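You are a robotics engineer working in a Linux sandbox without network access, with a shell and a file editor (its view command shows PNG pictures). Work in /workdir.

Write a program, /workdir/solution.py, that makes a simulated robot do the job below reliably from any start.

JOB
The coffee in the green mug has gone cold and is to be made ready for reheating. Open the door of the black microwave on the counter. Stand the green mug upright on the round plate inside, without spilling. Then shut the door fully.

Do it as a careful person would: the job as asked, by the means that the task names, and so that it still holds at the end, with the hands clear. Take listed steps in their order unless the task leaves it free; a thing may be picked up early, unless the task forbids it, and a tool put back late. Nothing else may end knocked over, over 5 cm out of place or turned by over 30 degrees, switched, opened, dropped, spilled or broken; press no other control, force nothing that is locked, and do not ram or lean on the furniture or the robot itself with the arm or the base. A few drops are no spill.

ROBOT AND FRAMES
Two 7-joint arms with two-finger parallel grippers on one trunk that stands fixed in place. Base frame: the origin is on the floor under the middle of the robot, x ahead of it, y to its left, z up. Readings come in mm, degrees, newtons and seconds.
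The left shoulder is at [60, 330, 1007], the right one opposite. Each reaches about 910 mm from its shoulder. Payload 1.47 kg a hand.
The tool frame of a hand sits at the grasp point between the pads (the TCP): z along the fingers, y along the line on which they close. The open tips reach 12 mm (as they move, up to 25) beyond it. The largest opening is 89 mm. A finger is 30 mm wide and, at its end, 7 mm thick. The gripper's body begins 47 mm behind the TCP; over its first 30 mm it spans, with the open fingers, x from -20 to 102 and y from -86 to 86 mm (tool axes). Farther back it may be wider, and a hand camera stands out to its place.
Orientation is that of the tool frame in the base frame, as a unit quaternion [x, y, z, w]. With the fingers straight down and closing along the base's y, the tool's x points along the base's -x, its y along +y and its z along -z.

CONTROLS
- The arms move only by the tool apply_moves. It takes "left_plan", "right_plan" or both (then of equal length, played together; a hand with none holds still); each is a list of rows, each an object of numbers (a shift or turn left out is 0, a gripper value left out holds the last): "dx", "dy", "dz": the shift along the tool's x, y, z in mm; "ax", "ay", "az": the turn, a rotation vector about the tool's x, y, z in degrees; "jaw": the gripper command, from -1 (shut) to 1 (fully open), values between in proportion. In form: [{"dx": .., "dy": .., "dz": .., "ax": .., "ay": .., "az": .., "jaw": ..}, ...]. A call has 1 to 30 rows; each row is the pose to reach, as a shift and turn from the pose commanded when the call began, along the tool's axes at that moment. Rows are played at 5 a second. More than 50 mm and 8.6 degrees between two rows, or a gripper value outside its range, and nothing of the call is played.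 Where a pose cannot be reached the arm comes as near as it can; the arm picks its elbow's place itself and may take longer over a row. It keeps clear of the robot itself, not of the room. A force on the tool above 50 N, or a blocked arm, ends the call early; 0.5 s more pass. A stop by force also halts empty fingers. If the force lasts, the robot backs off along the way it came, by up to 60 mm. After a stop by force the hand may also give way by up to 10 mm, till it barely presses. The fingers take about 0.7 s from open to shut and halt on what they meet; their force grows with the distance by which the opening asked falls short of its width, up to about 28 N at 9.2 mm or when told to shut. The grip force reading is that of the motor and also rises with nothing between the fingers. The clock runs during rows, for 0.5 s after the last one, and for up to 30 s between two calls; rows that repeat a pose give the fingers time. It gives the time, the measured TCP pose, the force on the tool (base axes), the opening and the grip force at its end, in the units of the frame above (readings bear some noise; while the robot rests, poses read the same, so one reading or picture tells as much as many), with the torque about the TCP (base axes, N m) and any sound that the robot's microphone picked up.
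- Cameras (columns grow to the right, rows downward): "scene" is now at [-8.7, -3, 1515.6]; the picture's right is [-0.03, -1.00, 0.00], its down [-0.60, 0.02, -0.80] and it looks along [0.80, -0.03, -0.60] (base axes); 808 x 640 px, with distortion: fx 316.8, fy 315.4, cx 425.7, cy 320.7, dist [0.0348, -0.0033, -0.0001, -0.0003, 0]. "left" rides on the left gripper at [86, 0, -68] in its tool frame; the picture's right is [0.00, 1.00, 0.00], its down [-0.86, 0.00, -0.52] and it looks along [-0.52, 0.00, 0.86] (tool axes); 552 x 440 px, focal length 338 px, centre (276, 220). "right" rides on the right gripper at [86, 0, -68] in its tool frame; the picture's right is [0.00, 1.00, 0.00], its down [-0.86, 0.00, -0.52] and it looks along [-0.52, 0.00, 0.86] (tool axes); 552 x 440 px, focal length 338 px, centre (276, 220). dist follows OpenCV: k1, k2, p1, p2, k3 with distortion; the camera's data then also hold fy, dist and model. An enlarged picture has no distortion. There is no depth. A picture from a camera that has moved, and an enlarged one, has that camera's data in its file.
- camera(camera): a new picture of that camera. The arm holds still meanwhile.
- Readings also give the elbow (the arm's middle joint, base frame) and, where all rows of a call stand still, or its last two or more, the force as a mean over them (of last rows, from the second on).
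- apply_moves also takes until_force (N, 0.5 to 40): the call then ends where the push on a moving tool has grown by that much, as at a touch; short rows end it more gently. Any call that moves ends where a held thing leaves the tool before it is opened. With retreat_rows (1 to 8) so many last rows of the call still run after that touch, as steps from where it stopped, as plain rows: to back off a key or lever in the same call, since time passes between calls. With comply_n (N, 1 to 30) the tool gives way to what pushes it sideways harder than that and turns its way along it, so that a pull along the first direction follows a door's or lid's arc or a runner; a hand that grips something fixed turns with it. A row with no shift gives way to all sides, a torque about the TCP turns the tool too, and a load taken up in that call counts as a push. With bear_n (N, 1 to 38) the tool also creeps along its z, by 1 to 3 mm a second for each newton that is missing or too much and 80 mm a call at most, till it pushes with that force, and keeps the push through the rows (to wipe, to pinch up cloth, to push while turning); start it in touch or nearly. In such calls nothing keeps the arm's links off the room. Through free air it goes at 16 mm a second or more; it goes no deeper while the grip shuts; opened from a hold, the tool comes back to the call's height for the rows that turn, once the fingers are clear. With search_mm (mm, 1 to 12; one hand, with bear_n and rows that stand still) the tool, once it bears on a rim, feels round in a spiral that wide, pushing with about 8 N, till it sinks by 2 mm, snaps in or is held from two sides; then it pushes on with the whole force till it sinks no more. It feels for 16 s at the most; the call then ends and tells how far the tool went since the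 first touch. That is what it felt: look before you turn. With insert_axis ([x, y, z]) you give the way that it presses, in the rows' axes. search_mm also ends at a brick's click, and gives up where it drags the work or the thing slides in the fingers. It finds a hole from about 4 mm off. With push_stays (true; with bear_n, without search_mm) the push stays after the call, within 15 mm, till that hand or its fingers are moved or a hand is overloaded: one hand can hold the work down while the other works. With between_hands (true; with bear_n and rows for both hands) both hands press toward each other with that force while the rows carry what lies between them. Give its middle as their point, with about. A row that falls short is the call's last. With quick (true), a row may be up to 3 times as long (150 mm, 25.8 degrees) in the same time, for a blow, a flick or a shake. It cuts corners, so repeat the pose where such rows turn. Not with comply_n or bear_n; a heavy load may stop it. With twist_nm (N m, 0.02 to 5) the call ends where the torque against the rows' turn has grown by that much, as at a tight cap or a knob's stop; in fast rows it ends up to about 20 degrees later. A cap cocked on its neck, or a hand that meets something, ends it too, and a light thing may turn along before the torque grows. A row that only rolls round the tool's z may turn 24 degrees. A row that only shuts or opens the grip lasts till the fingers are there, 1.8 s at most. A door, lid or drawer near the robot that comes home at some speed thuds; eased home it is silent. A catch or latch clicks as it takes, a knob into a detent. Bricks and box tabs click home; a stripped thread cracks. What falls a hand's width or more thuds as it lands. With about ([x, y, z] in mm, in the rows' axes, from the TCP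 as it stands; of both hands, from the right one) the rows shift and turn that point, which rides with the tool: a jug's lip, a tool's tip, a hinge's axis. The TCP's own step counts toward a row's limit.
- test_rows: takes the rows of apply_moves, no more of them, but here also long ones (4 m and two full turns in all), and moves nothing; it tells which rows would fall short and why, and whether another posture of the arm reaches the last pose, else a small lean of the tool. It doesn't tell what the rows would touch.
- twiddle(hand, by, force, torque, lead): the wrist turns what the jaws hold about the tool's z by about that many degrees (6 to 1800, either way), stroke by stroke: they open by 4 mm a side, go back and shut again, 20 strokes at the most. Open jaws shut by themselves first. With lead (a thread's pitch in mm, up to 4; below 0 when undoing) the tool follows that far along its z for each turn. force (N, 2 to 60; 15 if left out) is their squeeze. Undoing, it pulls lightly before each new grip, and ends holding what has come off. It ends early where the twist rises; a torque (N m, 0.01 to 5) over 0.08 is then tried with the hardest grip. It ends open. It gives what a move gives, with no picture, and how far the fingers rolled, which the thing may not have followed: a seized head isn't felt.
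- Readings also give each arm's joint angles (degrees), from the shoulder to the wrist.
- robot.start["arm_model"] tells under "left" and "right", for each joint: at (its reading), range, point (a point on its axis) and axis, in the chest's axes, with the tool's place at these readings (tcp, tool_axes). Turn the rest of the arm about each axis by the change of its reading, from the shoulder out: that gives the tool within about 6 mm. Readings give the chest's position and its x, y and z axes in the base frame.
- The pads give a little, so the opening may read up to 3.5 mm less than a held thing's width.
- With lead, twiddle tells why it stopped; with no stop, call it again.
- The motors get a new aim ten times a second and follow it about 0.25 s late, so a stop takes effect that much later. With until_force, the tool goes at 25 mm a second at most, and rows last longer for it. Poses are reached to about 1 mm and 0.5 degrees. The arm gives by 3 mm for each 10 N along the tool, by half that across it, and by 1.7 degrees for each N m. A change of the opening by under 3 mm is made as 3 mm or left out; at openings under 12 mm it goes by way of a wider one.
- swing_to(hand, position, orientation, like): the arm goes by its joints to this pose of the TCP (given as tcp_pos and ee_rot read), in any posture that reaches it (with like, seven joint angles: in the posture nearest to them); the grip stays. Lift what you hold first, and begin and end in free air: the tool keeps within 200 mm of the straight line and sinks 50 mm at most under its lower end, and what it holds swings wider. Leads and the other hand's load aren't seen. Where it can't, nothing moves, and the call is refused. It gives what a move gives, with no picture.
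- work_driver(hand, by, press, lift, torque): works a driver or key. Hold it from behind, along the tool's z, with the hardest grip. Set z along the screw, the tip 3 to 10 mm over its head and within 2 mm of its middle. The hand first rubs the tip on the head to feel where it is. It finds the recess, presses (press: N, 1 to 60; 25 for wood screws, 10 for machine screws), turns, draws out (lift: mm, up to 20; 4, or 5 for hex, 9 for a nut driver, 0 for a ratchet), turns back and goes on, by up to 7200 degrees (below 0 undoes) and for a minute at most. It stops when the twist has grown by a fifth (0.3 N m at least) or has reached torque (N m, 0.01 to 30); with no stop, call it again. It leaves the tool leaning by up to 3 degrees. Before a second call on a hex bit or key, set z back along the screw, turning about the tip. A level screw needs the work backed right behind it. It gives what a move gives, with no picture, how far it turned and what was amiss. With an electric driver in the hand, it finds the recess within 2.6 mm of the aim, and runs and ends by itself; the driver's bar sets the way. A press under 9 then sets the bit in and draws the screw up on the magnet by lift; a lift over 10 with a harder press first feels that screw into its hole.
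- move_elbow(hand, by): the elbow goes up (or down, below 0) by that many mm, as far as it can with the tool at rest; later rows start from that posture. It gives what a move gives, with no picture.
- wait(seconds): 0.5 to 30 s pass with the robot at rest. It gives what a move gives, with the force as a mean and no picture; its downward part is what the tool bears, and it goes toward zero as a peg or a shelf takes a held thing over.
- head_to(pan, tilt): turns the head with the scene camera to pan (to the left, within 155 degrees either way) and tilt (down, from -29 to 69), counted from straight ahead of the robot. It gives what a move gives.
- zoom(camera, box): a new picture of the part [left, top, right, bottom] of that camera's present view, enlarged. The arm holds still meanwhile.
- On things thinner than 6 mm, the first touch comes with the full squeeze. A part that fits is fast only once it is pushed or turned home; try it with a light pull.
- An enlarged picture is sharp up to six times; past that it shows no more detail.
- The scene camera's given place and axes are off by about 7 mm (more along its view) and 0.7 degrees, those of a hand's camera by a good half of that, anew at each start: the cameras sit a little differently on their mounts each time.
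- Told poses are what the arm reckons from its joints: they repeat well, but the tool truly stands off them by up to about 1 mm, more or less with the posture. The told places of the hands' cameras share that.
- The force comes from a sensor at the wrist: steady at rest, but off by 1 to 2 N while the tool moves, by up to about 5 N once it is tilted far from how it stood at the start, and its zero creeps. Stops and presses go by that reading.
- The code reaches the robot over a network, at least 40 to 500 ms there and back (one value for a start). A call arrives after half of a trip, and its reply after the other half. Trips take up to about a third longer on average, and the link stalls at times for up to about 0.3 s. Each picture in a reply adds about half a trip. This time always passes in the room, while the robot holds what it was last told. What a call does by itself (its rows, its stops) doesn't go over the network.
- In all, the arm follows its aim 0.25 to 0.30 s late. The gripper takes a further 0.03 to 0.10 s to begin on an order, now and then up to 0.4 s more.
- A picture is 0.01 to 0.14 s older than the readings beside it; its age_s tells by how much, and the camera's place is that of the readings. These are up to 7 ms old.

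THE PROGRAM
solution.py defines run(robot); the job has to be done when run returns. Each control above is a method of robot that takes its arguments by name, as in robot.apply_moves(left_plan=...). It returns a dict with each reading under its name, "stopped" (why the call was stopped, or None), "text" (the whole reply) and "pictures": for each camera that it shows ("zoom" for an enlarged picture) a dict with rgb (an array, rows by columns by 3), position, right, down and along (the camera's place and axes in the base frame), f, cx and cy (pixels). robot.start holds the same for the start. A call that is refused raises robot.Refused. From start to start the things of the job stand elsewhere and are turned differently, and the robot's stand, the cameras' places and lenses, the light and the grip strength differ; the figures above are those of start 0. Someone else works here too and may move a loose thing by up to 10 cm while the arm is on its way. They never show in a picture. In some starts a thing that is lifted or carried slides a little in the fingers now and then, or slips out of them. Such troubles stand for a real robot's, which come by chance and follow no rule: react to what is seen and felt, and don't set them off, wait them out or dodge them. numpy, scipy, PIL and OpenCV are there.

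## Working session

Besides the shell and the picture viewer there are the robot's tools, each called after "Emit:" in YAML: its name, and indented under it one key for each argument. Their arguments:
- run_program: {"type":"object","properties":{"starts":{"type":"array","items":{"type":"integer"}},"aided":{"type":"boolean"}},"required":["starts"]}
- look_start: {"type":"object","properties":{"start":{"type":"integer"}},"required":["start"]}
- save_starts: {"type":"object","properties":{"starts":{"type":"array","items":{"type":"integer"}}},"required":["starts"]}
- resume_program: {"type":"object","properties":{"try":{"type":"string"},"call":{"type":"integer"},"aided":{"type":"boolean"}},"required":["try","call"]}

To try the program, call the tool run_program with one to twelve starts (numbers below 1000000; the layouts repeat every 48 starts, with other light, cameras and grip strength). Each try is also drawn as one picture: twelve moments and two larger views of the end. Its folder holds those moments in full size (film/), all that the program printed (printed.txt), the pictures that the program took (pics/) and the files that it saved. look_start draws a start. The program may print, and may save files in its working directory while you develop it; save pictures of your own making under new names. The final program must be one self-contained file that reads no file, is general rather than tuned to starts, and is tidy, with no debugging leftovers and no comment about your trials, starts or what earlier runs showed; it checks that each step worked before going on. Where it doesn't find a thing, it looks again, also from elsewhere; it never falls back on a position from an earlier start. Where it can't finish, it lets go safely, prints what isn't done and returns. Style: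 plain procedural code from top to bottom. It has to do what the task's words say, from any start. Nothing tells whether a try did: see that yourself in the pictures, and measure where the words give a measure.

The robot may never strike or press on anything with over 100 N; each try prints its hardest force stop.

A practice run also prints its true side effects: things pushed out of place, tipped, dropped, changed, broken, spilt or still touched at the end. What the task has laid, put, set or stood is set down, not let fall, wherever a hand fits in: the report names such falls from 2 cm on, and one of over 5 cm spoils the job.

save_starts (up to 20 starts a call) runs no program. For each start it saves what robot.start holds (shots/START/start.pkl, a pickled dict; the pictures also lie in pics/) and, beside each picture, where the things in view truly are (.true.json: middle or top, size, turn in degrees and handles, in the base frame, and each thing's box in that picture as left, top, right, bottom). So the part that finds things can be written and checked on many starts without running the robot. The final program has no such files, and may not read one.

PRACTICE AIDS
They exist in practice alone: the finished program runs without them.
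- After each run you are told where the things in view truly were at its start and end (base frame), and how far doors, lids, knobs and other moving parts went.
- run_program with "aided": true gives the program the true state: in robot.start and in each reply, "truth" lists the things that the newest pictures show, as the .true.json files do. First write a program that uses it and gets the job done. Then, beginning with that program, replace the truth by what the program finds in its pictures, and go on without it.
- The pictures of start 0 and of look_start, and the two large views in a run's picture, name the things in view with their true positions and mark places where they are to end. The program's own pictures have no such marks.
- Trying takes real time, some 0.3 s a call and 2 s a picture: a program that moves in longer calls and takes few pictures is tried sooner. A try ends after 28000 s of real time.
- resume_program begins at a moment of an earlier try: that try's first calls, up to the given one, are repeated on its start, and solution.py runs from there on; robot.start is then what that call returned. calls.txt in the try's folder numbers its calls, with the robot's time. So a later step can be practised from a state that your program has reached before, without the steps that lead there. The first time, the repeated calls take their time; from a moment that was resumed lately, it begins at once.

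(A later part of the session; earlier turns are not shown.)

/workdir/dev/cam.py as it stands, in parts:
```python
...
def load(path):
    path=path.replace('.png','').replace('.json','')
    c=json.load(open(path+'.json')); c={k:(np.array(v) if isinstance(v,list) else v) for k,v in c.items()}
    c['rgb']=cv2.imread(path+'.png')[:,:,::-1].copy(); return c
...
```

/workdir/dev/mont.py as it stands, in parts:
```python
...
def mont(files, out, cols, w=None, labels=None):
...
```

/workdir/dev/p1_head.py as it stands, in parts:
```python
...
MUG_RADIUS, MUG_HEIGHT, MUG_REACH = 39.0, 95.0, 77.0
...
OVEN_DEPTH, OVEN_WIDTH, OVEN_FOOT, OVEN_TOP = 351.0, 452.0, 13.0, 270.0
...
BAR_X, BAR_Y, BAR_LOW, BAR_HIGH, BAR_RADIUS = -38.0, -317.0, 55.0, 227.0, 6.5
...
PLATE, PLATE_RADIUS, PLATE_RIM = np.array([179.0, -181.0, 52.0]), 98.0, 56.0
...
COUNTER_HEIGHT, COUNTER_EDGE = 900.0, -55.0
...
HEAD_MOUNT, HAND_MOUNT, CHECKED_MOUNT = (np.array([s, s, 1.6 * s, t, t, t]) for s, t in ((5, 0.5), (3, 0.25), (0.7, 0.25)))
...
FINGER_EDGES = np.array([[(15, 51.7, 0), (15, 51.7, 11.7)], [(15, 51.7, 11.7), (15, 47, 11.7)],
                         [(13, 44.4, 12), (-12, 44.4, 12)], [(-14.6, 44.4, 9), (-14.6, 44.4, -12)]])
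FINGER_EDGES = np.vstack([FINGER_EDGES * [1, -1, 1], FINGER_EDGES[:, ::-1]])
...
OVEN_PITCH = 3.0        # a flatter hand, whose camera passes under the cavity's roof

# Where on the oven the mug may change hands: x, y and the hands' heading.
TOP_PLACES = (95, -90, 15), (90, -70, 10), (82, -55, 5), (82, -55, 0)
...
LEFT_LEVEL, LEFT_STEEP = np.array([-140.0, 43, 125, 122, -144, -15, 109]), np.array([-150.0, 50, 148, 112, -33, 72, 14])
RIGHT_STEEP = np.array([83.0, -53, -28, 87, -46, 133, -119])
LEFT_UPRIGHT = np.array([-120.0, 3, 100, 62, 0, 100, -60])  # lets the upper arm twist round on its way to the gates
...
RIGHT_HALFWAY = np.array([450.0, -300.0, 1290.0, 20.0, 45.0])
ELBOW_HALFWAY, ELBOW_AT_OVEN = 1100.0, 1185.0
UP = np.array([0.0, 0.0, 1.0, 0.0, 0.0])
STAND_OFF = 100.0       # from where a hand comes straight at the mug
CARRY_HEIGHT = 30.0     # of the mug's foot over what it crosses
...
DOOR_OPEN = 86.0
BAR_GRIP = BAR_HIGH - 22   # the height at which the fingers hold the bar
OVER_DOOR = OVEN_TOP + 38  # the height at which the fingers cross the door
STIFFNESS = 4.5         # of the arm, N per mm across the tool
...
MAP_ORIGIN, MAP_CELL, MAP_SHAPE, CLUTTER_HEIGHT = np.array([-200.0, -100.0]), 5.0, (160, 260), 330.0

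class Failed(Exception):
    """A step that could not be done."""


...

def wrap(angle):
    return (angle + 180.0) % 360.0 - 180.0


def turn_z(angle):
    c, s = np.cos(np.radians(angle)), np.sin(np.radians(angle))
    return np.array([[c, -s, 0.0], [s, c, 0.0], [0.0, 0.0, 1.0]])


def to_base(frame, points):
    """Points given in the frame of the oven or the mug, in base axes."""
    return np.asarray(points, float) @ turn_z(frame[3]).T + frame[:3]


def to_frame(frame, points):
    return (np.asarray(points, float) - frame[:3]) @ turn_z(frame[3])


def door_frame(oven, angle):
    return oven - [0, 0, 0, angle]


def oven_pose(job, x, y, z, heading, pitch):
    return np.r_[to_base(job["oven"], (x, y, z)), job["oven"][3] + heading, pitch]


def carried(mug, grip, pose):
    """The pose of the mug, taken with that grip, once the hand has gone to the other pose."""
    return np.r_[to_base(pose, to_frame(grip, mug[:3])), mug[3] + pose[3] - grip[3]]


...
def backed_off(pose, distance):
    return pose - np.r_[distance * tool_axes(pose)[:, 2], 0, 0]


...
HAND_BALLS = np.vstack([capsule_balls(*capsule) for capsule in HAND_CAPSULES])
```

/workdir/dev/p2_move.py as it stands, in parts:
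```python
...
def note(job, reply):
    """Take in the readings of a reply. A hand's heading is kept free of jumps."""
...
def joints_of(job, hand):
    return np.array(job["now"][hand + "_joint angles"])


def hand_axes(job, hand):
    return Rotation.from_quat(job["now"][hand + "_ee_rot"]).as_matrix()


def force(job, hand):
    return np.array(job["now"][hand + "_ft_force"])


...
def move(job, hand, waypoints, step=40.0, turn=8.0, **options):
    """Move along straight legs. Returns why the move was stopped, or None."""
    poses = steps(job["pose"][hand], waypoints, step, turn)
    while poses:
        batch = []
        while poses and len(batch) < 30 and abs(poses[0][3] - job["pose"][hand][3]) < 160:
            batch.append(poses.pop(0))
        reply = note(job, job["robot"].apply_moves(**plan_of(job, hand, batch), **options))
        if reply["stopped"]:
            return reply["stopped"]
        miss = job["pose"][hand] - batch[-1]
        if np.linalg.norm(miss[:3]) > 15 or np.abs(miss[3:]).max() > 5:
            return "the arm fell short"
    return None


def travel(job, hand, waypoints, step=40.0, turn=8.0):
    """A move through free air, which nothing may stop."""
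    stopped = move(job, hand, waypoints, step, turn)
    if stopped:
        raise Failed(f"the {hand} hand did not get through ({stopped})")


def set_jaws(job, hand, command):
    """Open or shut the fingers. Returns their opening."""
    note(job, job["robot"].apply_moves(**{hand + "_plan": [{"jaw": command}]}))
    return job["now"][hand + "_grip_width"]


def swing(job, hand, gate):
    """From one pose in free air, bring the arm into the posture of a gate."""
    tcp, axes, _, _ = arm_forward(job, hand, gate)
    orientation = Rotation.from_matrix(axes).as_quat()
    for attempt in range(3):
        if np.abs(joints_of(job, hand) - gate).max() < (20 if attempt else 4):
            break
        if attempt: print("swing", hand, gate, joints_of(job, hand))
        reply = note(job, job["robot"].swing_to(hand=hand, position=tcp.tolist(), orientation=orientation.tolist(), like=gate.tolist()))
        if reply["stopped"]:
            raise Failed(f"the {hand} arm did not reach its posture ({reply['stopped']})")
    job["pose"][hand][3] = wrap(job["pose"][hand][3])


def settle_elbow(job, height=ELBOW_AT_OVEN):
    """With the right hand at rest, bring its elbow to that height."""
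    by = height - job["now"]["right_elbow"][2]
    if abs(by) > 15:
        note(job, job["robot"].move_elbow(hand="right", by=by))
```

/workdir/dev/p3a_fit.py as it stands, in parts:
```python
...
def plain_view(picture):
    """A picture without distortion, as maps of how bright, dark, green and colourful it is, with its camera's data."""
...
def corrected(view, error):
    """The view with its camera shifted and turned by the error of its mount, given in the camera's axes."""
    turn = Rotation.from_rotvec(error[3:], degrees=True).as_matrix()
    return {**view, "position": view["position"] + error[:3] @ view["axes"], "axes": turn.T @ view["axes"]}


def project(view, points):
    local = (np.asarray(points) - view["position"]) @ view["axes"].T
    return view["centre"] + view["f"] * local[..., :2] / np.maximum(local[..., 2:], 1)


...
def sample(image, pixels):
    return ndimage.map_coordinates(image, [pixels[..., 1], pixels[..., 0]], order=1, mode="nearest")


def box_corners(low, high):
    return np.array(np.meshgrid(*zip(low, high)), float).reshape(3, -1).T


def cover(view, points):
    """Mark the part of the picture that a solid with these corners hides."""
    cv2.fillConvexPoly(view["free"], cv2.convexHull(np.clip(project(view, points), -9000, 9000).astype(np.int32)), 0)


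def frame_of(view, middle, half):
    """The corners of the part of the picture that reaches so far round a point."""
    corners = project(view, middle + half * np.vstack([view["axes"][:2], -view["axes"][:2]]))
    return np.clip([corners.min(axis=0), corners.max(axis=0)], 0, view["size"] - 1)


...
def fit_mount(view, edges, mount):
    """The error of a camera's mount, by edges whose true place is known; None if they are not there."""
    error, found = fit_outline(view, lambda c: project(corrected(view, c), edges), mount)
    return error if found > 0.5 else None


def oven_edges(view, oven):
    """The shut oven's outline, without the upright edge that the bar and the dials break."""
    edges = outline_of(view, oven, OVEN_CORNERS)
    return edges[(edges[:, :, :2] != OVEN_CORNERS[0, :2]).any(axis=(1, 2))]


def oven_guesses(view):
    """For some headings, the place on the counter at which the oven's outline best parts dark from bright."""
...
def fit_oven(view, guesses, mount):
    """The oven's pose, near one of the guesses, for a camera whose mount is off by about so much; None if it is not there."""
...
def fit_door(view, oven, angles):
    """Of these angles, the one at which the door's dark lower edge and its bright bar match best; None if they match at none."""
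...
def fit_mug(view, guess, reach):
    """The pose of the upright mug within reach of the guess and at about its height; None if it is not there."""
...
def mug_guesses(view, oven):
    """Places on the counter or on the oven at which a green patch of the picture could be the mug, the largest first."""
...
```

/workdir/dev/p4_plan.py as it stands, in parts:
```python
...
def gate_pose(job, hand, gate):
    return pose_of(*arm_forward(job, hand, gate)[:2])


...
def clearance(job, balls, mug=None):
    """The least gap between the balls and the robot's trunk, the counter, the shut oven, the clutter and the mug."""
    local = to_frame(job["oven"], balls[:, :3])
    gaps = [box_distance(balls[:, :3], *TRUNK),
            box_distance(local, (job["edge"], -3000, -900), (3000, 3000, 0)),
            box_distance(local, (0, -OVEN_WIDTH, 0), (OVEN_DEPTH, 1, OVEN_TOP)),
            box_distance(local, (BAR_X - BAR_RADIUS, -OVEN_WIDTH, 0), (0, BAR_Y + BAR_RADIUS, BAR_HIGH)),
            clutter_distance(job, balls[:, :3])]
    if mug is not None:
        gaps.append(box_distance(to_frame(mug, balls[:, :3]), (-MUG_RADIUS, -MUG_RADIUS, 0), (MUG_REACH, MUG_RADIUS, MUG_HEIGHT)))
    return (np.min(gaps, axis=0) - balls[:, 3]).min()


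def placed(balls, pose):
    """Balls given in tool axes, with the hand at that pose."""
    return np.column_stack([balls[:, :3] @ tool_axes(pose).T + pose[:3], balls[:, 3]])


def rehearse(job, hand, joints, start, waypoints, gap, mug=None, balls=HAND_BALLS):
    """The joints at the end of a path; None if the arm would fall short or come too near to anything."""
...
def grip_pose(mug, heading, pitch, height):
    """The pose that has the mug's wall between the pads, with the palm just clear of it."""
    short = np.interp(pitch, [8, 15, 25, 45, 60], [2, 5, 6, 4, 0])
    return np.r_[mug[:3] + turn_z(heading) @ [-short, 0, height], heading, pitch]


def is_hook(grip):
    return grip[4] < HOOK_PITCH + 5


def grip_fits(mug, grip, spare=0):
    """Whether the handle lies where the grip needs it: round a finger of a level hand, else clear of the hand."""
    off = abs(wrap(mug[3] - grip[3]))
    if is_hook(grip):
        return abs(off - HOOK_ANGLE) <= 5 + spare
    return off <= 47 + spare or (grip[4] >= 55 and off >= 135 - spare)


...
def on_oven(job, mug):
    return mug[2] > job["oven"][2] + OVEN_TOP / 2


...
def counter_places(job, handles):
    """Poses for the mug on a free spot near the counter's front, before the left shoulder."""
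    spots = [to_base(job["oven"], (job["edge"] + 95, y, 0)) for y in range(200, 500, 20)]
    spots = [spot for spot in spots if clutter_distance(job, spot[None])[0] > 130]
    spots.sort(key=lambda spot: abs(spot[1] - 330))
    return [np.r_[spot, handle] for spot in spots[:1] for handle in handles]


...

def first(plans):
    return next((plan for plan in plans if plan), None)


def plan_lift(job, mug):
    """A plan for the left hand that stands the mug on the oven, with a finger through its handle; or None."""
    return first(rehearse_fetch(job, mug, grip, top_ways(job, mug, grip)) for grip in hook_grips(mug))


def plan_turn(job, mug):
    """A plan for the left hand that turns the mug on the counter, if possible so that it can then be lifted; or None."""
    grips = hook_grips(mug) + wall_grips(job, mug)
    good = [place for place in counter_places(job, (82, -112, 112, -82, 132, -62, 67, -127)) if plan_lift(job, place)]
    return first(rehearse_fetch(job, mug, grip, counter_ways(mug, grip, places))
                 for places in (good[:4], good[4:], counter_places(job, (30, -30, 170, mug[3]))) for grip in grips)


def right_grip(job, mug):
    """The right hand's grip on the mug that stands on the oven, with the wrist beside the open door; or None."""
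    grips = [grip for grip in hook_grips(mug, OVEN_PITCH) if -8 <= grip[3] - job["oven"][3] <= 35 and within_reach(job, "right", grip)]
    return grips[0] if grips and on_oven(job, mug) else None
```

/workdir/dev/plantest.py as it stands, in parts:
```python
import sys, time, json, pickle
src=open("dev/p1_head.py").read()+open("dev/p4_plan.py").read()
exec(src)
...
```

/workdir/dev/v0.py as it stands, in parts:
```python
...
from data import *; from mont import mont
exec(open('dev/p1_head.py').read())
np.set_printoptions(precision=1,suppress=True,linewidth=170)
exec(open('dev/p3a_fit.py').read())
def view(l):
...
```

```bash
cd /workdir; python3 - <<'E'
import re
def sub(f,a,b):
    s=open(f).read(); assert s.count(a)==1,(f,a,s.count(a)); open(f,'w').write(s.replace(a,b))
s=open('dev/p3a_fit.py').read(); s=''.join(l for l in s.splitlines(True) if 'MUGLOG' not in l and 'DOORLOG' not in l); open('dev/p3a_fit.py','w').write(s+'\n\n')
sub('dev/p2_move.py','''        if attempt: print("swing", hand, gate, joints_of(job, hand))\n''','')
sub('dev/p2_move.py','''            return "the arm fell short"''','''            return FELL_SHORT''')
sub('dev/p2_move.py','''def force(job, hand):''','''def hand_points(job, hand, points):
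    """Points given in tool axes, in base axes."""
    return points @ hand_axes(job, hand).T + job["pose"][hand][:3]


def opening(job, hand):
    return job["now"][hand + "_grip_width"]


def force(job, hand):''')
sub('dev/p2_move.py','''    return job["now"][hand + "_grip_width"]


def swing''','''    return opening(job, hand)


def swing''')
sub('dev/p1_head.py','''

class Failed''','''
FELL_SHORT = "the arm fell short"


class Failed''')
sub('dev/p4_plan.py','(job["edge"], -3000, -900)','(COUNTER_EDGE, -3000, -COUNTER_HEIGHT)')
sub('dev/p4_plan.py','(job["edge"] + 95, y, 0)','(MUG_RADIUS, y, 0)')
E
cat > dev/p3b_see.py <<'E'
# ---------------------------------------------------------------- seeing

def look(job, camera, box=None):
    """A new view, whole or enlarged, with the camera's known error taken out and the fingers marked as hiding things."""
    robot = job["robot"]
    picture = robot.camera(camera=camera)["pictures"][camera] if box is None else robot.zoom(camera=camera, box=box)["pictures"]["zoom"]
    view = corrected(plain_view(picture), job["mount"][camera])
    if camera != "scene":
        half = opening(job, camera) / 2
        finger = np.vstack([box_corners((-17, half - 2, -20), (17, half + 10, 15)), box_corners((-17, half - 2, -45), (17, half + 30, -25))])
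        for mirror in (-1, 1):
            cover(view, hand_points(job, camera, finger * [1, mirror, 1]))
    return view


def head_view(job, pan):
    note(job, job["robot"].head_to(pan=pan, tilt=38))
    return look(job, "scene")


def head_zoom(job, view, middle, half):
    return look(job, "scene", frame_of(view, middle, half).round().astype(int).ravel().tolist())


def left_views(job, poses):
    """The left hand's view from each of these poses that it can reach; after each it is back at its gate."""
    for pose in poses:
        swing(job, "left", LEFT_STEEP)
        gate = job["pose"]["left"]
        if rehearse(job, "left", joints_of(job, "left"), gate, [pose], 25) is not None:
            travel(job, "left", [pose])
            view = look(job, "left")
            travel(job, "left", [gate])
            yield view


def check_camera(job, hand):
    """Measure how the hand's camera sits on its mount, by the outline of the open fingers against the wall."""
    start = job["pose"][hand]
    for pitch in (135, 143):
        travel(job, hand, [np.r_[start[:4], pitch]])
        error = fit_mount(look(job, hand), hand_points(job, hand, FINGER_EDGES), HAND_MOUNT)
        if error is not None:
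            job["mount"][hand] = error
            break
    travel(job, hand, [start])


def map_clutter(job, view):
    """For each cell of the counter, the distance to the nearest one that a dark or colourful thing other than the job's hides."""
    cover(view, to_base(job["oven"], box_corners((-60, -OVEN_WIDTH - 30, 0), (OVEN_DEPTH + 60, 35, OVEN_TOP + 20))))
    for hand in ("left", "right"):
        cover(view, hand_points(job, hand, box_corners((-60, -105, -260), (125, 105, 35))))
    things = ((view["dark"] > 0.5) | (view["colour"] > 0.4)) & (view["free"] > 0)
    things = ndimage.binary_opening(things & ~ndimage.binary_dilation(view["green"] > 0.6, iterations=10), iterations=2)
    cells = np.moveaxis(np.indices(MAP_SHAPE), 0, -1) * MAP_CELL + MAP_ORIGIN
    taken = sample(things.astype(float), project(view, to_base(job["oven"], np.dstack([cells, np.zeros(MAP_SHAPE)])))) > 0.5
    taken &= cells[..., 0] > COUNTER_EDGE + 25
    taken[-1] = True
    return ndimage.distance_transform_edt(~taken) * MAP_CELL


def survey(job):
    """Find the oven with the head and measure it from near by with the left hand. That also shows the error of the head's camera."""
    for pan in HEAD_PANS:
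        view = head_view(job, pan)
        oven = fit_oven(view, oven_guesses(view), HEAD_MOUNT)
        if oven is not None:
            close = head_zoom(job, view, to_base(oven, (80, -220, 140)), 370)
            oven = fit_oven(close, [oven], HEAD_MOUNT)
        if oven is not None:
            break
    else:
        raise Failed("the microwave was not found")
    job["oven"] = oven
    job["clutter"] = map_clutter(job, view)
    oven = first(fit_oven(near, [oven], CHECKED_MOUNT) for near in left_views(job, [oven_pose(job, *pose) for pose in OVEN_LOOKS]))
    if oven is None:
        raise Failed("the microwave could not be measured")
    job["oven"] = oven
    error = fit_mount(close, to_base(oven, oven_edges(close, oven)), HEAD_MOUNT)
    if error is not None:
        job["mount"]["scene"] = error
    job["clutter"] = map_clutter(job, head_view(job, HEAD_PANS[0]))


def spot_mug(job):
    """The mug's pose as the head sees it or, failing that, as the left hand sees it from over the counter; or None."""
    for pan in HEAD_PANS:
        view = head_view(job, pan)
        mug = first(fit_mug(head_zoom(job, view, guess[:3] + 50 * UP[:3], 190), guess, 30) for guess in mug_guesses(view, job["oven"]))
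        if mug is not None:
            return mug
    views = left_views(job, [oven_pose(job, *pose) for pose in COUNTER_LOOKS])
    return first(fit_mug(view, guess, 40) for view in views for guess in mug_guesses(view, job["oven"]))


def find_mug(job):
    """The mug's pose. On the counter it is also seen from above, where its body cannot hide the handle."""
    mug = spot_mug(job)
    if mug is None:
        raise Failed("the mug was not found standing")
    poses = [] if on_oven(job, mug) else [np.r_[mug[:3] + [-back, 0, 360], 0, pitch] for back, pitch in ((70, 50), (150, 40))]
    seen = first(fit_mug(view, mug, 110) for view in left_views(job, poses))
    return mug if seen is None else seen


def see_mug(job, hand, guess):
    """The mug's pose as the hand sees it, even if it has been moved; or None."""
    return fit_mug(look(job, hand), guess, 10 if holds_mug(job, hand) else 110)


def see_door(job, angle):
    """The door's angle as the right hand sees it from over the bar, or None. The first sight of the shut door sets the zero."""
    seen = fit_door(look(job, "right"), job["oven"], angle + np.arange(-20, 20, 0.1))
    if seen is not None and seen < 2.5:
        seen -= job.setdefault("door zero", seen)
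    return seen


E
python3 - <<'E'
def sub(f,a,b):
    s=open(f).read(); assert s.count(a)==1,(f,a,s.count(a)); open(f,'w').write(s.replace(a,b))
sub('/workdir/dev/p1_head.py','''# Where on the oven the mug may''','''# Where the head looks, and poses in the oven's frame from which the left hand views the oven and the counter.
HEAD_PANS = 5, 30, -20
OVEN_LOOKS = (-130, 230, 370, -45, 15), (-150, 280, 390, -42, 15), (-110, 260, 360, -52, 15)
COUNTER_LOOKS = (-130, 230, 380, 0, 25), (-130, 480, 380, 0, 25), (-130, 180, 400, -45, 10)

# Where on the oven the mug may''')
sub('/workdir/dev/p4_plan.py','''def first(plans):
    return next((plan for plan in plans if plan), None)


''','')
sub('/workdir/dev/p1_head.py','''def wrap(angle):''','''def first(options):
    return next((option for option in options if option is not None), None)


def wrap(angle):''')
E
cat > dev/p5_main.py <<'E'
# ---------------------------------------------------------------- the mug

def holds_mug(job, hand):
    return 70 < opening(job, hand) < 83


def aimed_again(grip, mug, seen):
    """The grip that was meant for the mug, for the mug as it is now seen; None if it has moved too far for that."""
    turn = wrap(seen[3] - mug[3])
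    if np.linalg.norm(seen[:3] - mug[:3]) > 20 or abs(turn) > 15:
        return None
    return grip_pose(seen, grip[3] + (turn if is_hook(grip) else 0), grip[4], grip[2] - mug[2])


def take_mug(job, hand, mug, grip):
    """From above the stand-off, come at the mug, looking again at each stage, and grip it.

    Returns the mug's pose as last seen (None if it was not) and whether it is held. If not, the hand is back where it was.
    """
    path = [job["pose"][hand]]
    for back in (STAND_OFF, 55, 0):
        seen = see_mug(job, hand, mug)
        grip = None if seen is None else aimed_again(grip, mug, seen)
        mug = seen
        if grip is None or min(clearance(job, placed(HAND_BALLS, backed_off(grip, distance))) for distance in (0, 40)) < -2:
            break
        way = [backed_off(grip, back)] if back else [backed_off(grip, 50), grip]
        if move(job, hand, way, 10, until_force=7) and np.linalg.norm(job["pose"][hand][:3] - way[-1][:3]) > 5:
            mug = None
            break
        if back:
            path.append(job["pose"][hand])
    else:
        set_jaws(job, hand, -1)
        mug = see_mug(job, hand, mug)
        if holds_mug(job, hand) and mug is not None and grip_fits(mug, job["pose"][hand], 7):
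            return mug, True
        set_jaws(job, hand, 1)
    travel(job, hand, path[::-1], 20)
    return mug, False


def set_down(job, hand, pose):
    """Lower the mug until it is borne, let go and back off. At the pose, the mug would stand had it not slid in the fingers."""
    move(job, hand, [pose - 10 * UP], 3, until_force=4)
    set_jaws(job, hand, 0.85)
    move(job, hand, [pose], 4)
    set_jaws(job, hand, 1)
    travel(job, hand, [backed_off(pose, 50), backed_off(pose, STAND_OFF)], 17)


def carry(job, hand, way, feel=()):
    """Carry the gripped mug along the way, feeling for a touch on the legs named, and stand it at the end.

    If it is held up on the way, it is put back. Returns the pose at which the hand let go, and whether that is the way's end.
    """
    path = [job["pose"][hand]]
    for leg, pose in enumerate(way[:-1]):
        if leg in feel:
            settle_elbow(job)
        stopped = move(job, hand, [pose], 10, 5, until_force=8) if leg in feel else move(job, hand, [pose], 20, 5)
        if stopped or not holds_mug(job, hand):
            travel(job, hand, path[:0:-1], 20, 5)
            set_down(job, hand, path[0])
            return path[0], False
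        path.append(pose)
    set_down(job, hand, way[-1])
    return way[-1], True


def fetch_once(job, mug, plan):
    """Carry out a plan of the left hand. Returns the mug's pose as seen afterwards, or None."""
    swing(job, "left", plan["gate"])
    path = [job["pose"]["left"]] + plan["coming"][:-1]
    travel(job, "left", path[1:])
    mug, held = take_mug(job, "left", mug, plan["grip"])
    if held:
        grip = job["pose"]["left"]
        way = [pose + (grip - plan["grip"]) * UP for pose in plan["way"]]
        way[0] = plan["way"][0] + grip - plan["grip"]
        end, arrived = carry(job, "left", way)
        mug = see_mug(job, "left", carried(mug, grip, end))
        path = plan["leaving"][::-1] if arrived else path
    travel(job, "left", path[::-1])
    return mug


def stage_mug(job):
    """With the left hand, stand the mug on the oven so that the right hand can take it. Returns its pose there."""
    mug = None
    for _ in range(10):
        if mug is None:
            mug = find_mug(job)
        if right_grip(job, mug) is not None:
            return mug
        plan = plan_lift(job, mug) or (None if on_oven(job, mug) else plan_turn(job, mug))
        mug = fetch_once(job, mug, plan) if plan else None
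    raise Failed("the mug could not be fetched")


def put_in(job, mug):
    """Carry the gripped mug from the top of the oven onto the plate and draw the hand out. Returns whether it got there."""
    grip = job["pose"]["right"]
    foot = to_frame(job["oven"], grip[:3])[2] - OVEN_TOP
    high, low = (oven_pose(job, -45, PLATE[1] - 9, foot + z, 8, OVEN_PITCH) for z in (OVEN_TOP + CARRY_HEIGHT, PLATE_RIM + 15))
    over, end = (oven_pose(job, PLATE[0] - 2, PLATE[1], foot + z, 0, OVEN_PITCH) for z in (PLATE_RIM + 15, PLATE[2]))
    if not carry(job, "right", [grip + CARRY_HEIGHT * UP, high, (high + low) / 2, low, over, end], feel=(2, 4))[1]:
        return False
    expected = carried(mug, grip, end)
    mug = see_mug(job, "right", expected)
    travel(job, "right", [low], 20)
    mug = see_mug(job, "right", expected) if mug is None else mug
    settle_elbow(job)
    travel(job, "right", [high])
    offset = None if mug is None else to_frame(job["oven"], mug[:3]) - PLATE
    if offset is None or np.hypot(*offset[:2]) > PLATE_RADIUS - MUG_RADIUS or abs(offset[2]) > 10:
        raise Failed("the mug is not seen standing on the plate")
    return True


def load_mug(job, mug):
    """With the right hand, take the mug from the top of the oven and stand it on the plate. Returns whether that was done."""
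    swing(job, "right", RIGHT_STEEP)
    gate, done = job["pose"]["right"], False
    travel(job, "right", [RIGHT_HALFWAY])
    for _ in range(5):
        mug = find_mug(job) if mug is None else mug
        grip = right_grip(job, mug)
        if grip is None:
            break
        settle_elbow(job, ELBOW_HALFWAY)
        travel(job, "right", [backed_off(grip, STAND_OFF) + 40 * UP])
        settle_elbow(job)
        mug, held = take_mug(job, "right", mug, grip)
        done = held and put_in(job, mug)
        if held and not done:
            mug = None
            travel(job, "right", [job["pose"]["right"] + 40 * UP])
        travel(job, "right", [RIGHT_HALFWAY])
        if done:
            break
    travel(job, "right", [gate])
    return done


# ---------------------------------------------------------------- the door

def bar_pose(job, angle, height=BAR_GRIP, lean=0.0, out=0.0):
    """The right hand's pose over the top of the door's bar, with the door at that angle."""
    door = door_frame(job["oven"], angle)
    return np.r_[to_base(door, (BAR_X - out, BAR_Y, height)), door[3] + 180, 100 + lean]


def way_to_bar(job, angle):
    """Waypoints from the gate down to the bar. High up, the hand leans toward the shoulder to stay in reach."""
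    lean = np.interp(angle, [0, DOOR_OPEN], [12, -30])
    way = [bar_pose(job, angle, OVER_DOOR, lean, 15), bar_pose(job, angle, 252, lean / 5), bar_pose(job, angle)]
    return way if angle < 45 else [oven_pose(job, -200, -220, OVER_DOOR + 22, 110, 80)] + way


def holds_bar(job):
    return abs(opening(job, "right") - 2 * BAR_RADIUS) < 4


def grip_bar(job, angle):
    """From the gate, grip the bar of the door, thought to stand at that angle. If that fails, the hand goes back."""
    swing(job, "right", RIGHT_STEEP)
    set_jaws(job, "right", 0.1)
    travel(job, "right", way_to_bar(job, angle)[:-2])
    seen = see_door(job, angle)
    for other in np.clip(angle + np.array([-20, 20]), 0, DOOR_OPEN):
        if seen is None:
            travel(job, "right", way_to_bar(job, other)[-3:-2])
            seen = see_door(job, other)
    if seen is None:
        travel(job, "right", way_to_bar(job, angle)[-3::-1] + [gate_pose(job, "right", RIGHT_STEEP)])
        return False
    angle = angle if abs(seen - angle) < 1.5 else seen
    way = way_to_bar(job, angle)[-3:]
    travel(job, "right", way[:2], 25)
    job["zero"] = force(job, "right")
    if not move(job, "right", way[2:], 10, until_force=8):
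        set_jaws(job, "right", -1)
    if not holds_bar(job):
        leave_bar(job, angle)
    return holds_bar(job)


def door_angle(job):
    """The door's angle, by the place of the hand that holds its bar."""
    x, y, _ = to_frame(job["oven"], job["pose"]["right"][:3])
    return wrap(np.degrees(np.arctan2(BAR_Y, BAR_X) - np.arctan2(y, x)))


def turn_door(job, by, step=25.0):
    """Lead the gripped bar round the hinge, giving way to its pull toward or from the hinge. Returns whether all went freely."""
    pose, hinge = job["pose"]["right"], job["oven"][:3]
    along = turn_z(pose[3])[:, 1]
    give = along * ((force(job, "right") - job["zero"]) @ along) / STIFFNESS
    arc = [np.r_[hinge + turn_z(turn) @ (pose[:3] + give - hinge), pose[3] + turn, pose[4]] for turn in np.linspace(0, -by, 5)[1:]]
    return not move(job, "right", arc, step) and holds_bar(job)


def swing_door(job, goal):
    count = int(np.ceil(abs(goal - door_angle(job)) / 15))
    return all(turn_door(job, (goal - door_angle(job)) / left) for left in range(count, 0, -1))


def leave_bar(job, angle):
    """Let go of the bar and go back to the gate. Returns the door's angle as seen on the way, or None."""
    set_jaws(job, "right", 0.1)
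    way = way_to_bar(job, angle)[::-1]
    travel(job, "right", way[1:3], 20)
    seen = see_door(job, angle)
    travel(job, "right", way[3:] + [gate_pose(job, "right", RIGHT_STEEP)])
    set_jaws(job, "right", 1)
    return seen


def open_door(job):
    """Pull the door out of its catch and swing it open. Returns its angle."""
    angle = 0.0
    for _ in range(3):
        if not grip_bar(job, angle):
            continue
        led = turn_door(job, 4, 3) and swing_door(job, DOOR_OPEN)
        angle = max(door_angle(job), 0)
        seen = leave_bar(job, angle)
        if seen is not None and abs(seen - angle) > 2:
            angle = seen
        if angle > DOOR_OPEN - 5 and (led or seen is not None):
            return angle
    raise Failed("the door could not be opened")


def press_home(job):
    """Push the nearly shut door until its catch has clicked and it gives no more. Returns whether it is home."""
    clicked = False
    for _ in range(30):
        moved = turn_door(job, -0.4)
        clicked = clicked or "click" in job["now"]["text"]
        push = (force(job, "right") - job["zero"]) @ turn_z(job["pose"]["right"][3])[:, 0]
        if not moved or push > (15 if clicked else 42):
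            return clicked or push > 42
    return clicked


def shut_door(job, angle):
    for _ in range(3):
        if not grip_bar(job, angle):
            continue
        home = swing_door(job, 2.5) and press_home(job)
        angle = max(door_angle(job), 0)
        seen = leave_bar(job, 0.0 if home else angle)
        angle = angle if seen is None else max(seen, 0)
        if home and angle < 0.8:
            return
    raise Failed("the door could not be shut")


# ---------------------------------------------------------------- the job

def ready_arms(job):
    """Raise both hands, check their cameras and bring them to their gates, out of the head's view of the counter."""
    for hand, mirror, gates in (("right", -1, [RIGHT_STEEP]), ("left", 1, [LEFT_UPRIGHT, (LEFT_UPRIGHT + LEFT_STEEP) / 2, LEFT_STEEP])):
        pose = job["pose"][hand]
        set_jaws(job, hand, 1)
        travel(job, hand, [np.r_[310, mirror * max(280, mirror * pose[1]), 1290, pose[3:]]])
        check_camera(job, hand)
        for gate in gates:
            swing(job, hand, gate)


def let_go(job):
    """Stand a held mug on what is under it, release what the fingers hold and draw them back."""
    for hand in ("left", "right"):
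        pose, loaded = job["pose"][hand], holds_mug(job, hand)
        if loaded and move(job, hand, [np.r_[pose[:2], COUNTER_HEIGHT + 35, pose[3:]]], 5, until_force=4) in (None, FELL_SHORT):
            print("The mug is still held, as nothing was felt under it.")
        elif opening(job, hand) < 85:
            set_jaws(job, hand, 1 if loaded else 0.1)
            move(job, hand, [backed_off(job["pose"][hand], STAND_OFF)], 10, until_force=8)


def run(robot):
    job = {"robot": robot, "now": {}, "pose": {}, "mount": {camera: np.zeros(6) for camera in ("scene", "left", "right")}}
    note(job, robot.start)
    left_to_do = "opening the door, standing the mug on the plate and shutting the door"
    try:
        ready_arms(job)
        survey(job)
        for _ in range(2):
            mug = stage_mug(job)
            angle = open_door(job)
            left_to_do = "standing the mug on the plate and shutting the door"
            loaded = load_mug(job, mug)
            left_to_do = "shutting the door" if loaded else left_to_do
            # The left hand works only beside the shut door, so the door is shut before a new try too.
            shut_door(job, angle)
            if loaded:
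                print("Done: the mug stands on the plate and the door is shut.")
                return
        raise Failed("the mug could not be put in")
    except (Failed, robot.Refused) as reason:
        print(f"Not done: {left_to_do}; {reason}.")
    try:
        let_go(job)
    except robot.Refused as reason:
        print(f"The hands could not be cleared; {reason}.")
E
cat > dev/p6_dev.py <<'E'


# ---------------------------------------------------------------- development log
import pickle
LOG, TRUTH, LINES = [], {}, []
def _r(x, n=0): return None if x is None else (np.round(x, n).tolist() if n else np.round(x).astype(int).tolist())
def _say(*a): open("trace.txt", "a").write(" ".join(map(str, a)) + "\n")
class _Robot:
    def __init__(s, r): s.r = r
    def __getattr__(s, k):
        f = getattr(s.r, k)
        if k not in ("camera", "zoom"): return f
        def g(**a):
            reply = f(**a); t = reply.get("truth"); t = t["things"] if isinstance(t, dict) else t or []
            TRUTH.clear(); TRUTH.update({x["name"]: x for x in t}); return reply
        return g
def _wrap(name, after):
    f = globals()[name]
    def g(*a, **k):
        r = f(*a, **k); after(r, *a, **k); return r
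    globals()[name] = g
def _look(r, job, camera, box=None):
    LOG.append(dict(camera=camera, truth=dict(TRUTH), pose={k: v.copy() for k, v in job["pose"].items()}, oven=job.get("oven"), mount=dict(job["mount"]), clutter=None,
                    now={k: v for k, v in job["now"].items() if k not in ("pictures", "arm_model", "truth", "text")}))
    pickle.dump(LOG, open("log.pkl", "wb"))
def _fit_mug(r, view, guess, reach):
    m = TRUTH.get("mug"); e = None
    if m and r is not None:
        a = np.radians(m["yaw"]); e = r - [m["centre"][0] - 19 * np.cos(a), m["centre"][1] - 19 * np.sin(a), m["foot_top_z"][0], m["yaw"]]; e[3] = wrap(e[3])
    LOG[-1]["guess"] = guess
    _say("mug", len(LOG) - 1, LOG[-1]["camera"], _r(r), "from guess", None if r is None else _r(np.r_[(r - guess)[:3], wrap(r[3] - guess[3])]), "" if e is None else ("err", _r(e, 1)))
    if r is None: print("no mug in view", len(LOG) - 1, LOG[-1]["camera"])
def _move(r, job, hand, way, *a, **k):
    if r:
        _say("stop", hand, job["now"]["t"], r[:70], _r(job["pose"][hand]), "goal", _r(way[-1]), k)
        if k.get("until_force") != 4: print("stop", hand, job["now"]["t"], r[:60], _r(job["pose"][hand]), "goal", _r(way[-1]))
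    elif k.get("until_force") == 4: print("no touch", hand)
def _survey(r, job):
    _say("oven", _r(job["oven"], 1), {k: _r(v, 1) for k, v in job["mount"].items()}); np.save("clutter.npy", job["clutter"]); print("oven", _r(job["oven"], 1))
def _take(r, job, hand, mug, grip):
    _say("take", hand, job["now"]["t"], _r(grip), r[1], opening(job, hand), "F", _r(force(job, hand)))
    if not r[1]: print("not taken", hand, job["now"]["t"], _r(mug), _r(r[0]))
_wrap("look", _look); _wrap("fit_mug", _fit_mug); _wrap("move", _move); _wrap("survey", _survey); _wrap("take_mug", _take)
_wrap("see_door", lambda r, job, a: _say("door", len(LOG) - 1, round(a, 1), _r(r, 1), _r(job.get("door zero"), 1)))
_wrap("press_home", lambda r, job: _say("home", r, _r(door_angle(job), 1), _r(force(job, "right") - job["zero"])))
_wrap("grip_bar", lambda r, job, a: (_say("bar", r, _r(force(job, "right") - job.get("zero", 0))), r or print("bar missed")))
_wrap("fit_mount", lambda r, *a: r is None and print("no mount"))
_wrap("swing", lambda r, job, hand, gate: np.abs(joints_of(job, hand) - gate).max() > 20 and print("posture", hand, _r(joints_of(job, hand))))
_run = run
def run(robot): _run(_Robot(robot))
E
cat > dev/build.sh <<'E'
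#!/bin/sh
# sh dev/build.sh -> final program; sh dev/build.sh dev -> with the development log
cd /workdir; cat dev/p1_head.py dev/p2_move.py dev/p3a_fit.py dev/p3b_see.py dev/p4_plan.py dev/p5_main.py ${1:+dev/p6_dev.py} > solution.py; python3 -m py_compile solution.py
E
sh dev/build.sh dev; python3 -m pyflakes solution.py 2>/dev/null | head
```

```text
(no output)
```

Emit:
run_program:
  starts: [12,20]
  aided: true

```text
start 12: the program ran to its end; ended at 212 s after 122 calls; force stops 0; side effects: none; picture: runs/025_start12/film.png
truly, at the start (base frame, mm): microwave door middle [598.0, -144.0, 1041.0], turned to 0.0 degrees (shut 0.0, open 100.0); mug middle [676.0, 208.0, 947.0], turned 108.0 degrees; microwave power dial middle [570.0, -373.0, 1094.0], turned to 180.0 degrees (shut 0.0, open 180.0); microwave timer dial middle [570.0, -373.0, 997.0], turned to 0.0 degrees (shut 0.0, open 300.0)
truly, at the end (base frame, mm): microwave door middle [598.0, -144.0, 1041.0], turned to -0.0 degrees (shut 0.0, open 100.0); mug middle [763.0, -133.0, 999.0], turned 98.0 degrees; microwave plate top [763.0, -152.0, 952.0], turned -90.0 degrees; microwave power dial middle [570.0, -373.0, 1094.0], turned to 180.0 degrees (shut 0.0, open 180.0); microwave timer dial middle [570.0, -373.0, 997.0], turned to 0.0 degrees (shut 0.0, open 300.0)
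truly, parts that move: microwave door turns from 0 (shut) to 100 (open) degrees: 0 at the start, 0 to 86.9 on the way, -0 at the end; microwave power dial turns from 0 (shut) to 180 (open) degrees: 180 at the start, 180 to 180 on the way, 180 at the end; microwave timer dial turns from 0 (shut) to 300 (open) degrees: 0 at the start, 0 to 0 on the way, 0 at the end; coffee machine switch turns from -7 (shut) to 7 (open) degrees: -7 at the start, -7 to -7 on the way, -7 at the end; microwave turntable turns from 0 (shut) to 90 (open) degrees: 0 at the start, -0.1 to 0.1 on the way, 0.1 at the end; coffee machine lid turns from 0 (shut) to 100 (open) degrees: -0 at the start, -0 to -0 on the way, -0 at the end
oven [586.8, 29.4, 900.0, 0.3]
Done: the mug stands on the plate and the door is shut.

start 20: the program ran to its end; ended at 279 s after 153 calls; force stops 0; side effects: none; picture: runs/025_start20/film.png
truly, at the start (base frame, mm): microwave door middle [548.0, -44.0, 1041.0], turned to 0.0 degrees (shut 0.0, open 100.0); mug middle [636.0, 234.0, 947.0], turned 155.0 degrees; microwave power dial middle [520.0, -273.0, 1094.0], turned to 180.0 degrees (shut 0.0, open 180.0); microwave timer dial middle [520.0, -273.0, 997.0], turned to 0.0 degrees (shut 0.0, open 300.0)
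truly, at the end (base frame, mm): microwave door middle [548.0, -44.0, 1041.0], turned to -0.0 degrees (shut 0.0, open 100.0); mug middle [713.0, -36.0, 999.0], turned 96.0 degrees; microwave power dial middle [520.0, -273.0, 1094.0], turned to 180.0 degrees (shut 0.0, open 180.0); microwave timer dial middle [520.0, -273.0, 997.0], turned to 0.0 degrees (shut 0.0, open 300.0); coffee machine switch middle [815.0, 492.0, 918.0], turned to -7.0 degrees (shut -7.0, open 7.0); coffee machine lid middle [938.0, 551.0, 1206.0], turned to -0.0 degrees (shut 0.0, open 100.0); coffee jug middle [872.0, 550.0, 1006.0], turned 180.0 degrees
truly, parts that move: microwave door turns from 0 (shut) to 100 (open) degrees: 0 at the start, 0 to 86.3 on the way, -0 at the end; microwave power dial turns from 0 (shut) to 180 (open) degrees: 180 at the start, 180 to 180 on the way, 180 at the end; microwave timer dial turns from 0 (shut) to 300 (open) degrees: 0 at the start, 0 to 0 on the way, 0 at the end; microwave turntable turns from 0 (shut) to 90 (open) degrees: 0 at the start, 0 to 0.1 on the way, 0.1 at the end; coffee machine switch turns from -7 (shut) to 7 (open) degrees: -7 at the start, -7 to -7 on the way, -7 at the end; coffee machine lid turns from 0 (shut) to 100 (open) degrees: -0 at the start, -0 to -0 on the way, -0 at the end
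oven [535.6, 127.5, 900.0, 0.0]
not taken left 61.3 [654, 227, 899, 155] [652, 227, 901, 155]
Done: the mug stands on the plate and the door is shut.
```

```bash
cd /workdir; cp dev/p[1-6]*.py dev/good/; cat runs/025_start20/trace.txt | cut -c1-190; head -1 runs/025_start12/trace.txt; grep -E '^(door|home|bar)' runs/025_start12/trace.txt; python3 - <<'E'
import numpy as np, cv2, glob, sys
sys.path.insert(0,'dev'); from mont import mont
ims=[]
for r in ('025_start12','025_start20'):
    c=np.load(f'runs/{r}/clutter.npy'); im=cv2.cvtColor(np.clip(c*2,0,255).astype(np.uint8),cv2.COLOR_GRAY2BGR); im[c==0]=(0,0,255)
    cv2.rectangle(im,((335+100)//5,(262+200)//5),((510+100)//5,(570+200)//5),(0,255,0),1)
    f=sorted(glob.glob(f'runs/{r}/pics/*.png'))[3:]
    ims+=[f[0],f[1],cv2.resize(im[::-1,::-1],(552,440),interpolation=cv2.INTER_NEAREST),f[8]]
mont(ims,'dev/m1.png',4,400)
E
```

```text
oven [535.6, 127.5, 900.0, 0.0] {'scene': [-3.8, -3.3, -5.3, -0.3, -0.1, 0.5], 'left': [-4.4, -3.6, 5.8, 0.0, 0.0, -0.1], 'right': [0.5, 0.4, -0.5, -0.0, 0.0, 0.3]}
mug 7 scene [657, 226, 899, 156] from guess [25, 1, -1, -42] ('err', [3.6, -0.0, -0.6, 1.4])
mug 8 left [654, 227, 899, 155] from guess [-3, 1, -1, -1] ('err', [0.5, 1.2, -1.2, 0.2])
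mug 9 left [653, 225, 898, 155] from guess [-1, -2, -1, 0] ('err', [-0.3, -0.7, -1.7, 0.2])
mug 10 left [653, 226, 898, 155] from guess [0, 1, 0, 0] ('err', [-0.4, -0.0, -1.6, 0.4])
mug 11 left [652, 226, 899, 155] from guess [0, 0, 0, 0] ('err', [-0.7, 0.3, -1.4, 0.2])
mug 12 left [652, 227, 901, 155] from guess [-1, 1, 2, 0] ('err', [-1.5, 1.5, 0.8, 0.2])
take left 61.3 [653, 228, 967, -25, 55] False 88.4 F [0, 0, 0]
mug 13 left [653, 226, 900, 155] from guess [1, -1, -1, 0] ('err', [-0.2, 0.0, 0.2, 0.2])
mug 14 left [653, 226, 900, 155] from guess [0, 0, 0, 0] ('err', [-0.2, 0.1, -0.0, 0.3])
mug 15 left [653, 226, 900, 155] from guess [0, 0, 0, 0] ('err', [-0.3, 0.0, -0.3, 0.3])
mug 16 left [652, 227, 902, 155] from guess [-1, 1, 2, 0] ('err', [-1.3, 2.2, 1.9, 0.3])
take left 83.5 [650, 228, 969, -25, 55] True 77.3 F [0, 0, 0]
stop left 91.5 stopped in row 5 (left hand): the force on the tool changed by as much [575, 329, 968, -98, 55] goal [575, 329, 958, -98, 55] {'until_force': 4}
mug 17 left [574, 328, 901, 81] from guess [-2, -1, -1, 0] ('err', [0.0, 0.4, 1.0, -0.5])
mug 18 left [577, 329, 900, 81] from guess [3, 1, -1, 0] ('err', [2.9, 1.4, -0.4, -0.7])
mug 19 left [578, 328, 899, 81] from guess [1, -1, -1, 0] ('err', [3.5, 0.9, -1.2, -1.1])
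mug 20 left [577, 328, 898, 82] from guess [-1, 0, 0, 1] ('err', [2.9, 1.0, -1.7, -0.4])
mug 21 left [575, 329, 900, 81] from guess [-3, 1, 2, -1] ('err', [0.2, 1.2, 0.0, -0.9])
take left 121.6 [572, 328, 951, -16, 8] True 77.7 F [-1, 0, 0]
stop left 135.3 stopped in row 13 (left hand): the force on the tool changed by as muc [631, 38, 1218, 15, 8] goal [631, 38, 1208, 15, 8] {'until_force': 4}
mug 22 left [632, 39, 1170, 111] from guess [2, 1, 0, -1] ('err', [-0.2, 2.3, 0.1, -1.2])
door 23 0.0 0.0 0.2
bar True [0, 2, 0]
door 24 86.0 86.3 0.2
mug 25 right [633, 36, 1170, 111] from guess [2, -2, 0, 1] ('err', [1.4, -0.1, 0.3, -0.6])
mug 26 right [633, 36, 1171, 111] from guess [0, 0, 1, 0] ('err', [1.0, 0.1, 0.9, -0.8])
mug 27 right [633, 36, 1171, 112] from guess [0, 0, 0, 1] ('err', [1.2, 0.0, 1.0, 0.1])
mug 28 right [634, 34, 1171, 112] from guess [1, -2, 0, 0] ('err', [1.0, 0.0, 0.8, 0.1])
take right 196.3 [630, 38, 1220, 14, 3] True 77.9 F [0, 2, 1]
stop right 220.5 stopped in row 9 (right hand): the force on the tool changed by as muc [713, -54, 1002, 0, 3] goal [713, -53, 993, 0, 3] {'until_force': 4}
mug 29 right [720, -56, 951, 98] from guess [5, -1, -2, 1] ('err', [5.3, -0.8, -0.8, 1.7])
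door 30 86.0 86.4 0.2
bar True [-3, 0, -1]
home True 0.5 [-17, 0, -6]
door 31 0.0 0.0 0.2
oven [586.8, 29.4, 900.0, 0.3] {'scene': [2.6, -6.7, 6.2, -0.4, -0.2, -0.6], 'left': [-0.5, -1.9, 10.6, -0.0, 0.0, 0.0], 'right': [2.4, -3.0, -1.9, 0.0, 0.0, 0.2]}
door 14 0.0 0.0 1.0
bar True [0, -4, 0]
door 15 86.1 87.1 1.0
door 21 86.1 87.2 1.0
bar True [-4, 0, 0]
home True 0.3 [-16, 0, -1]
door 22 0.0 -0.1 1.0
```

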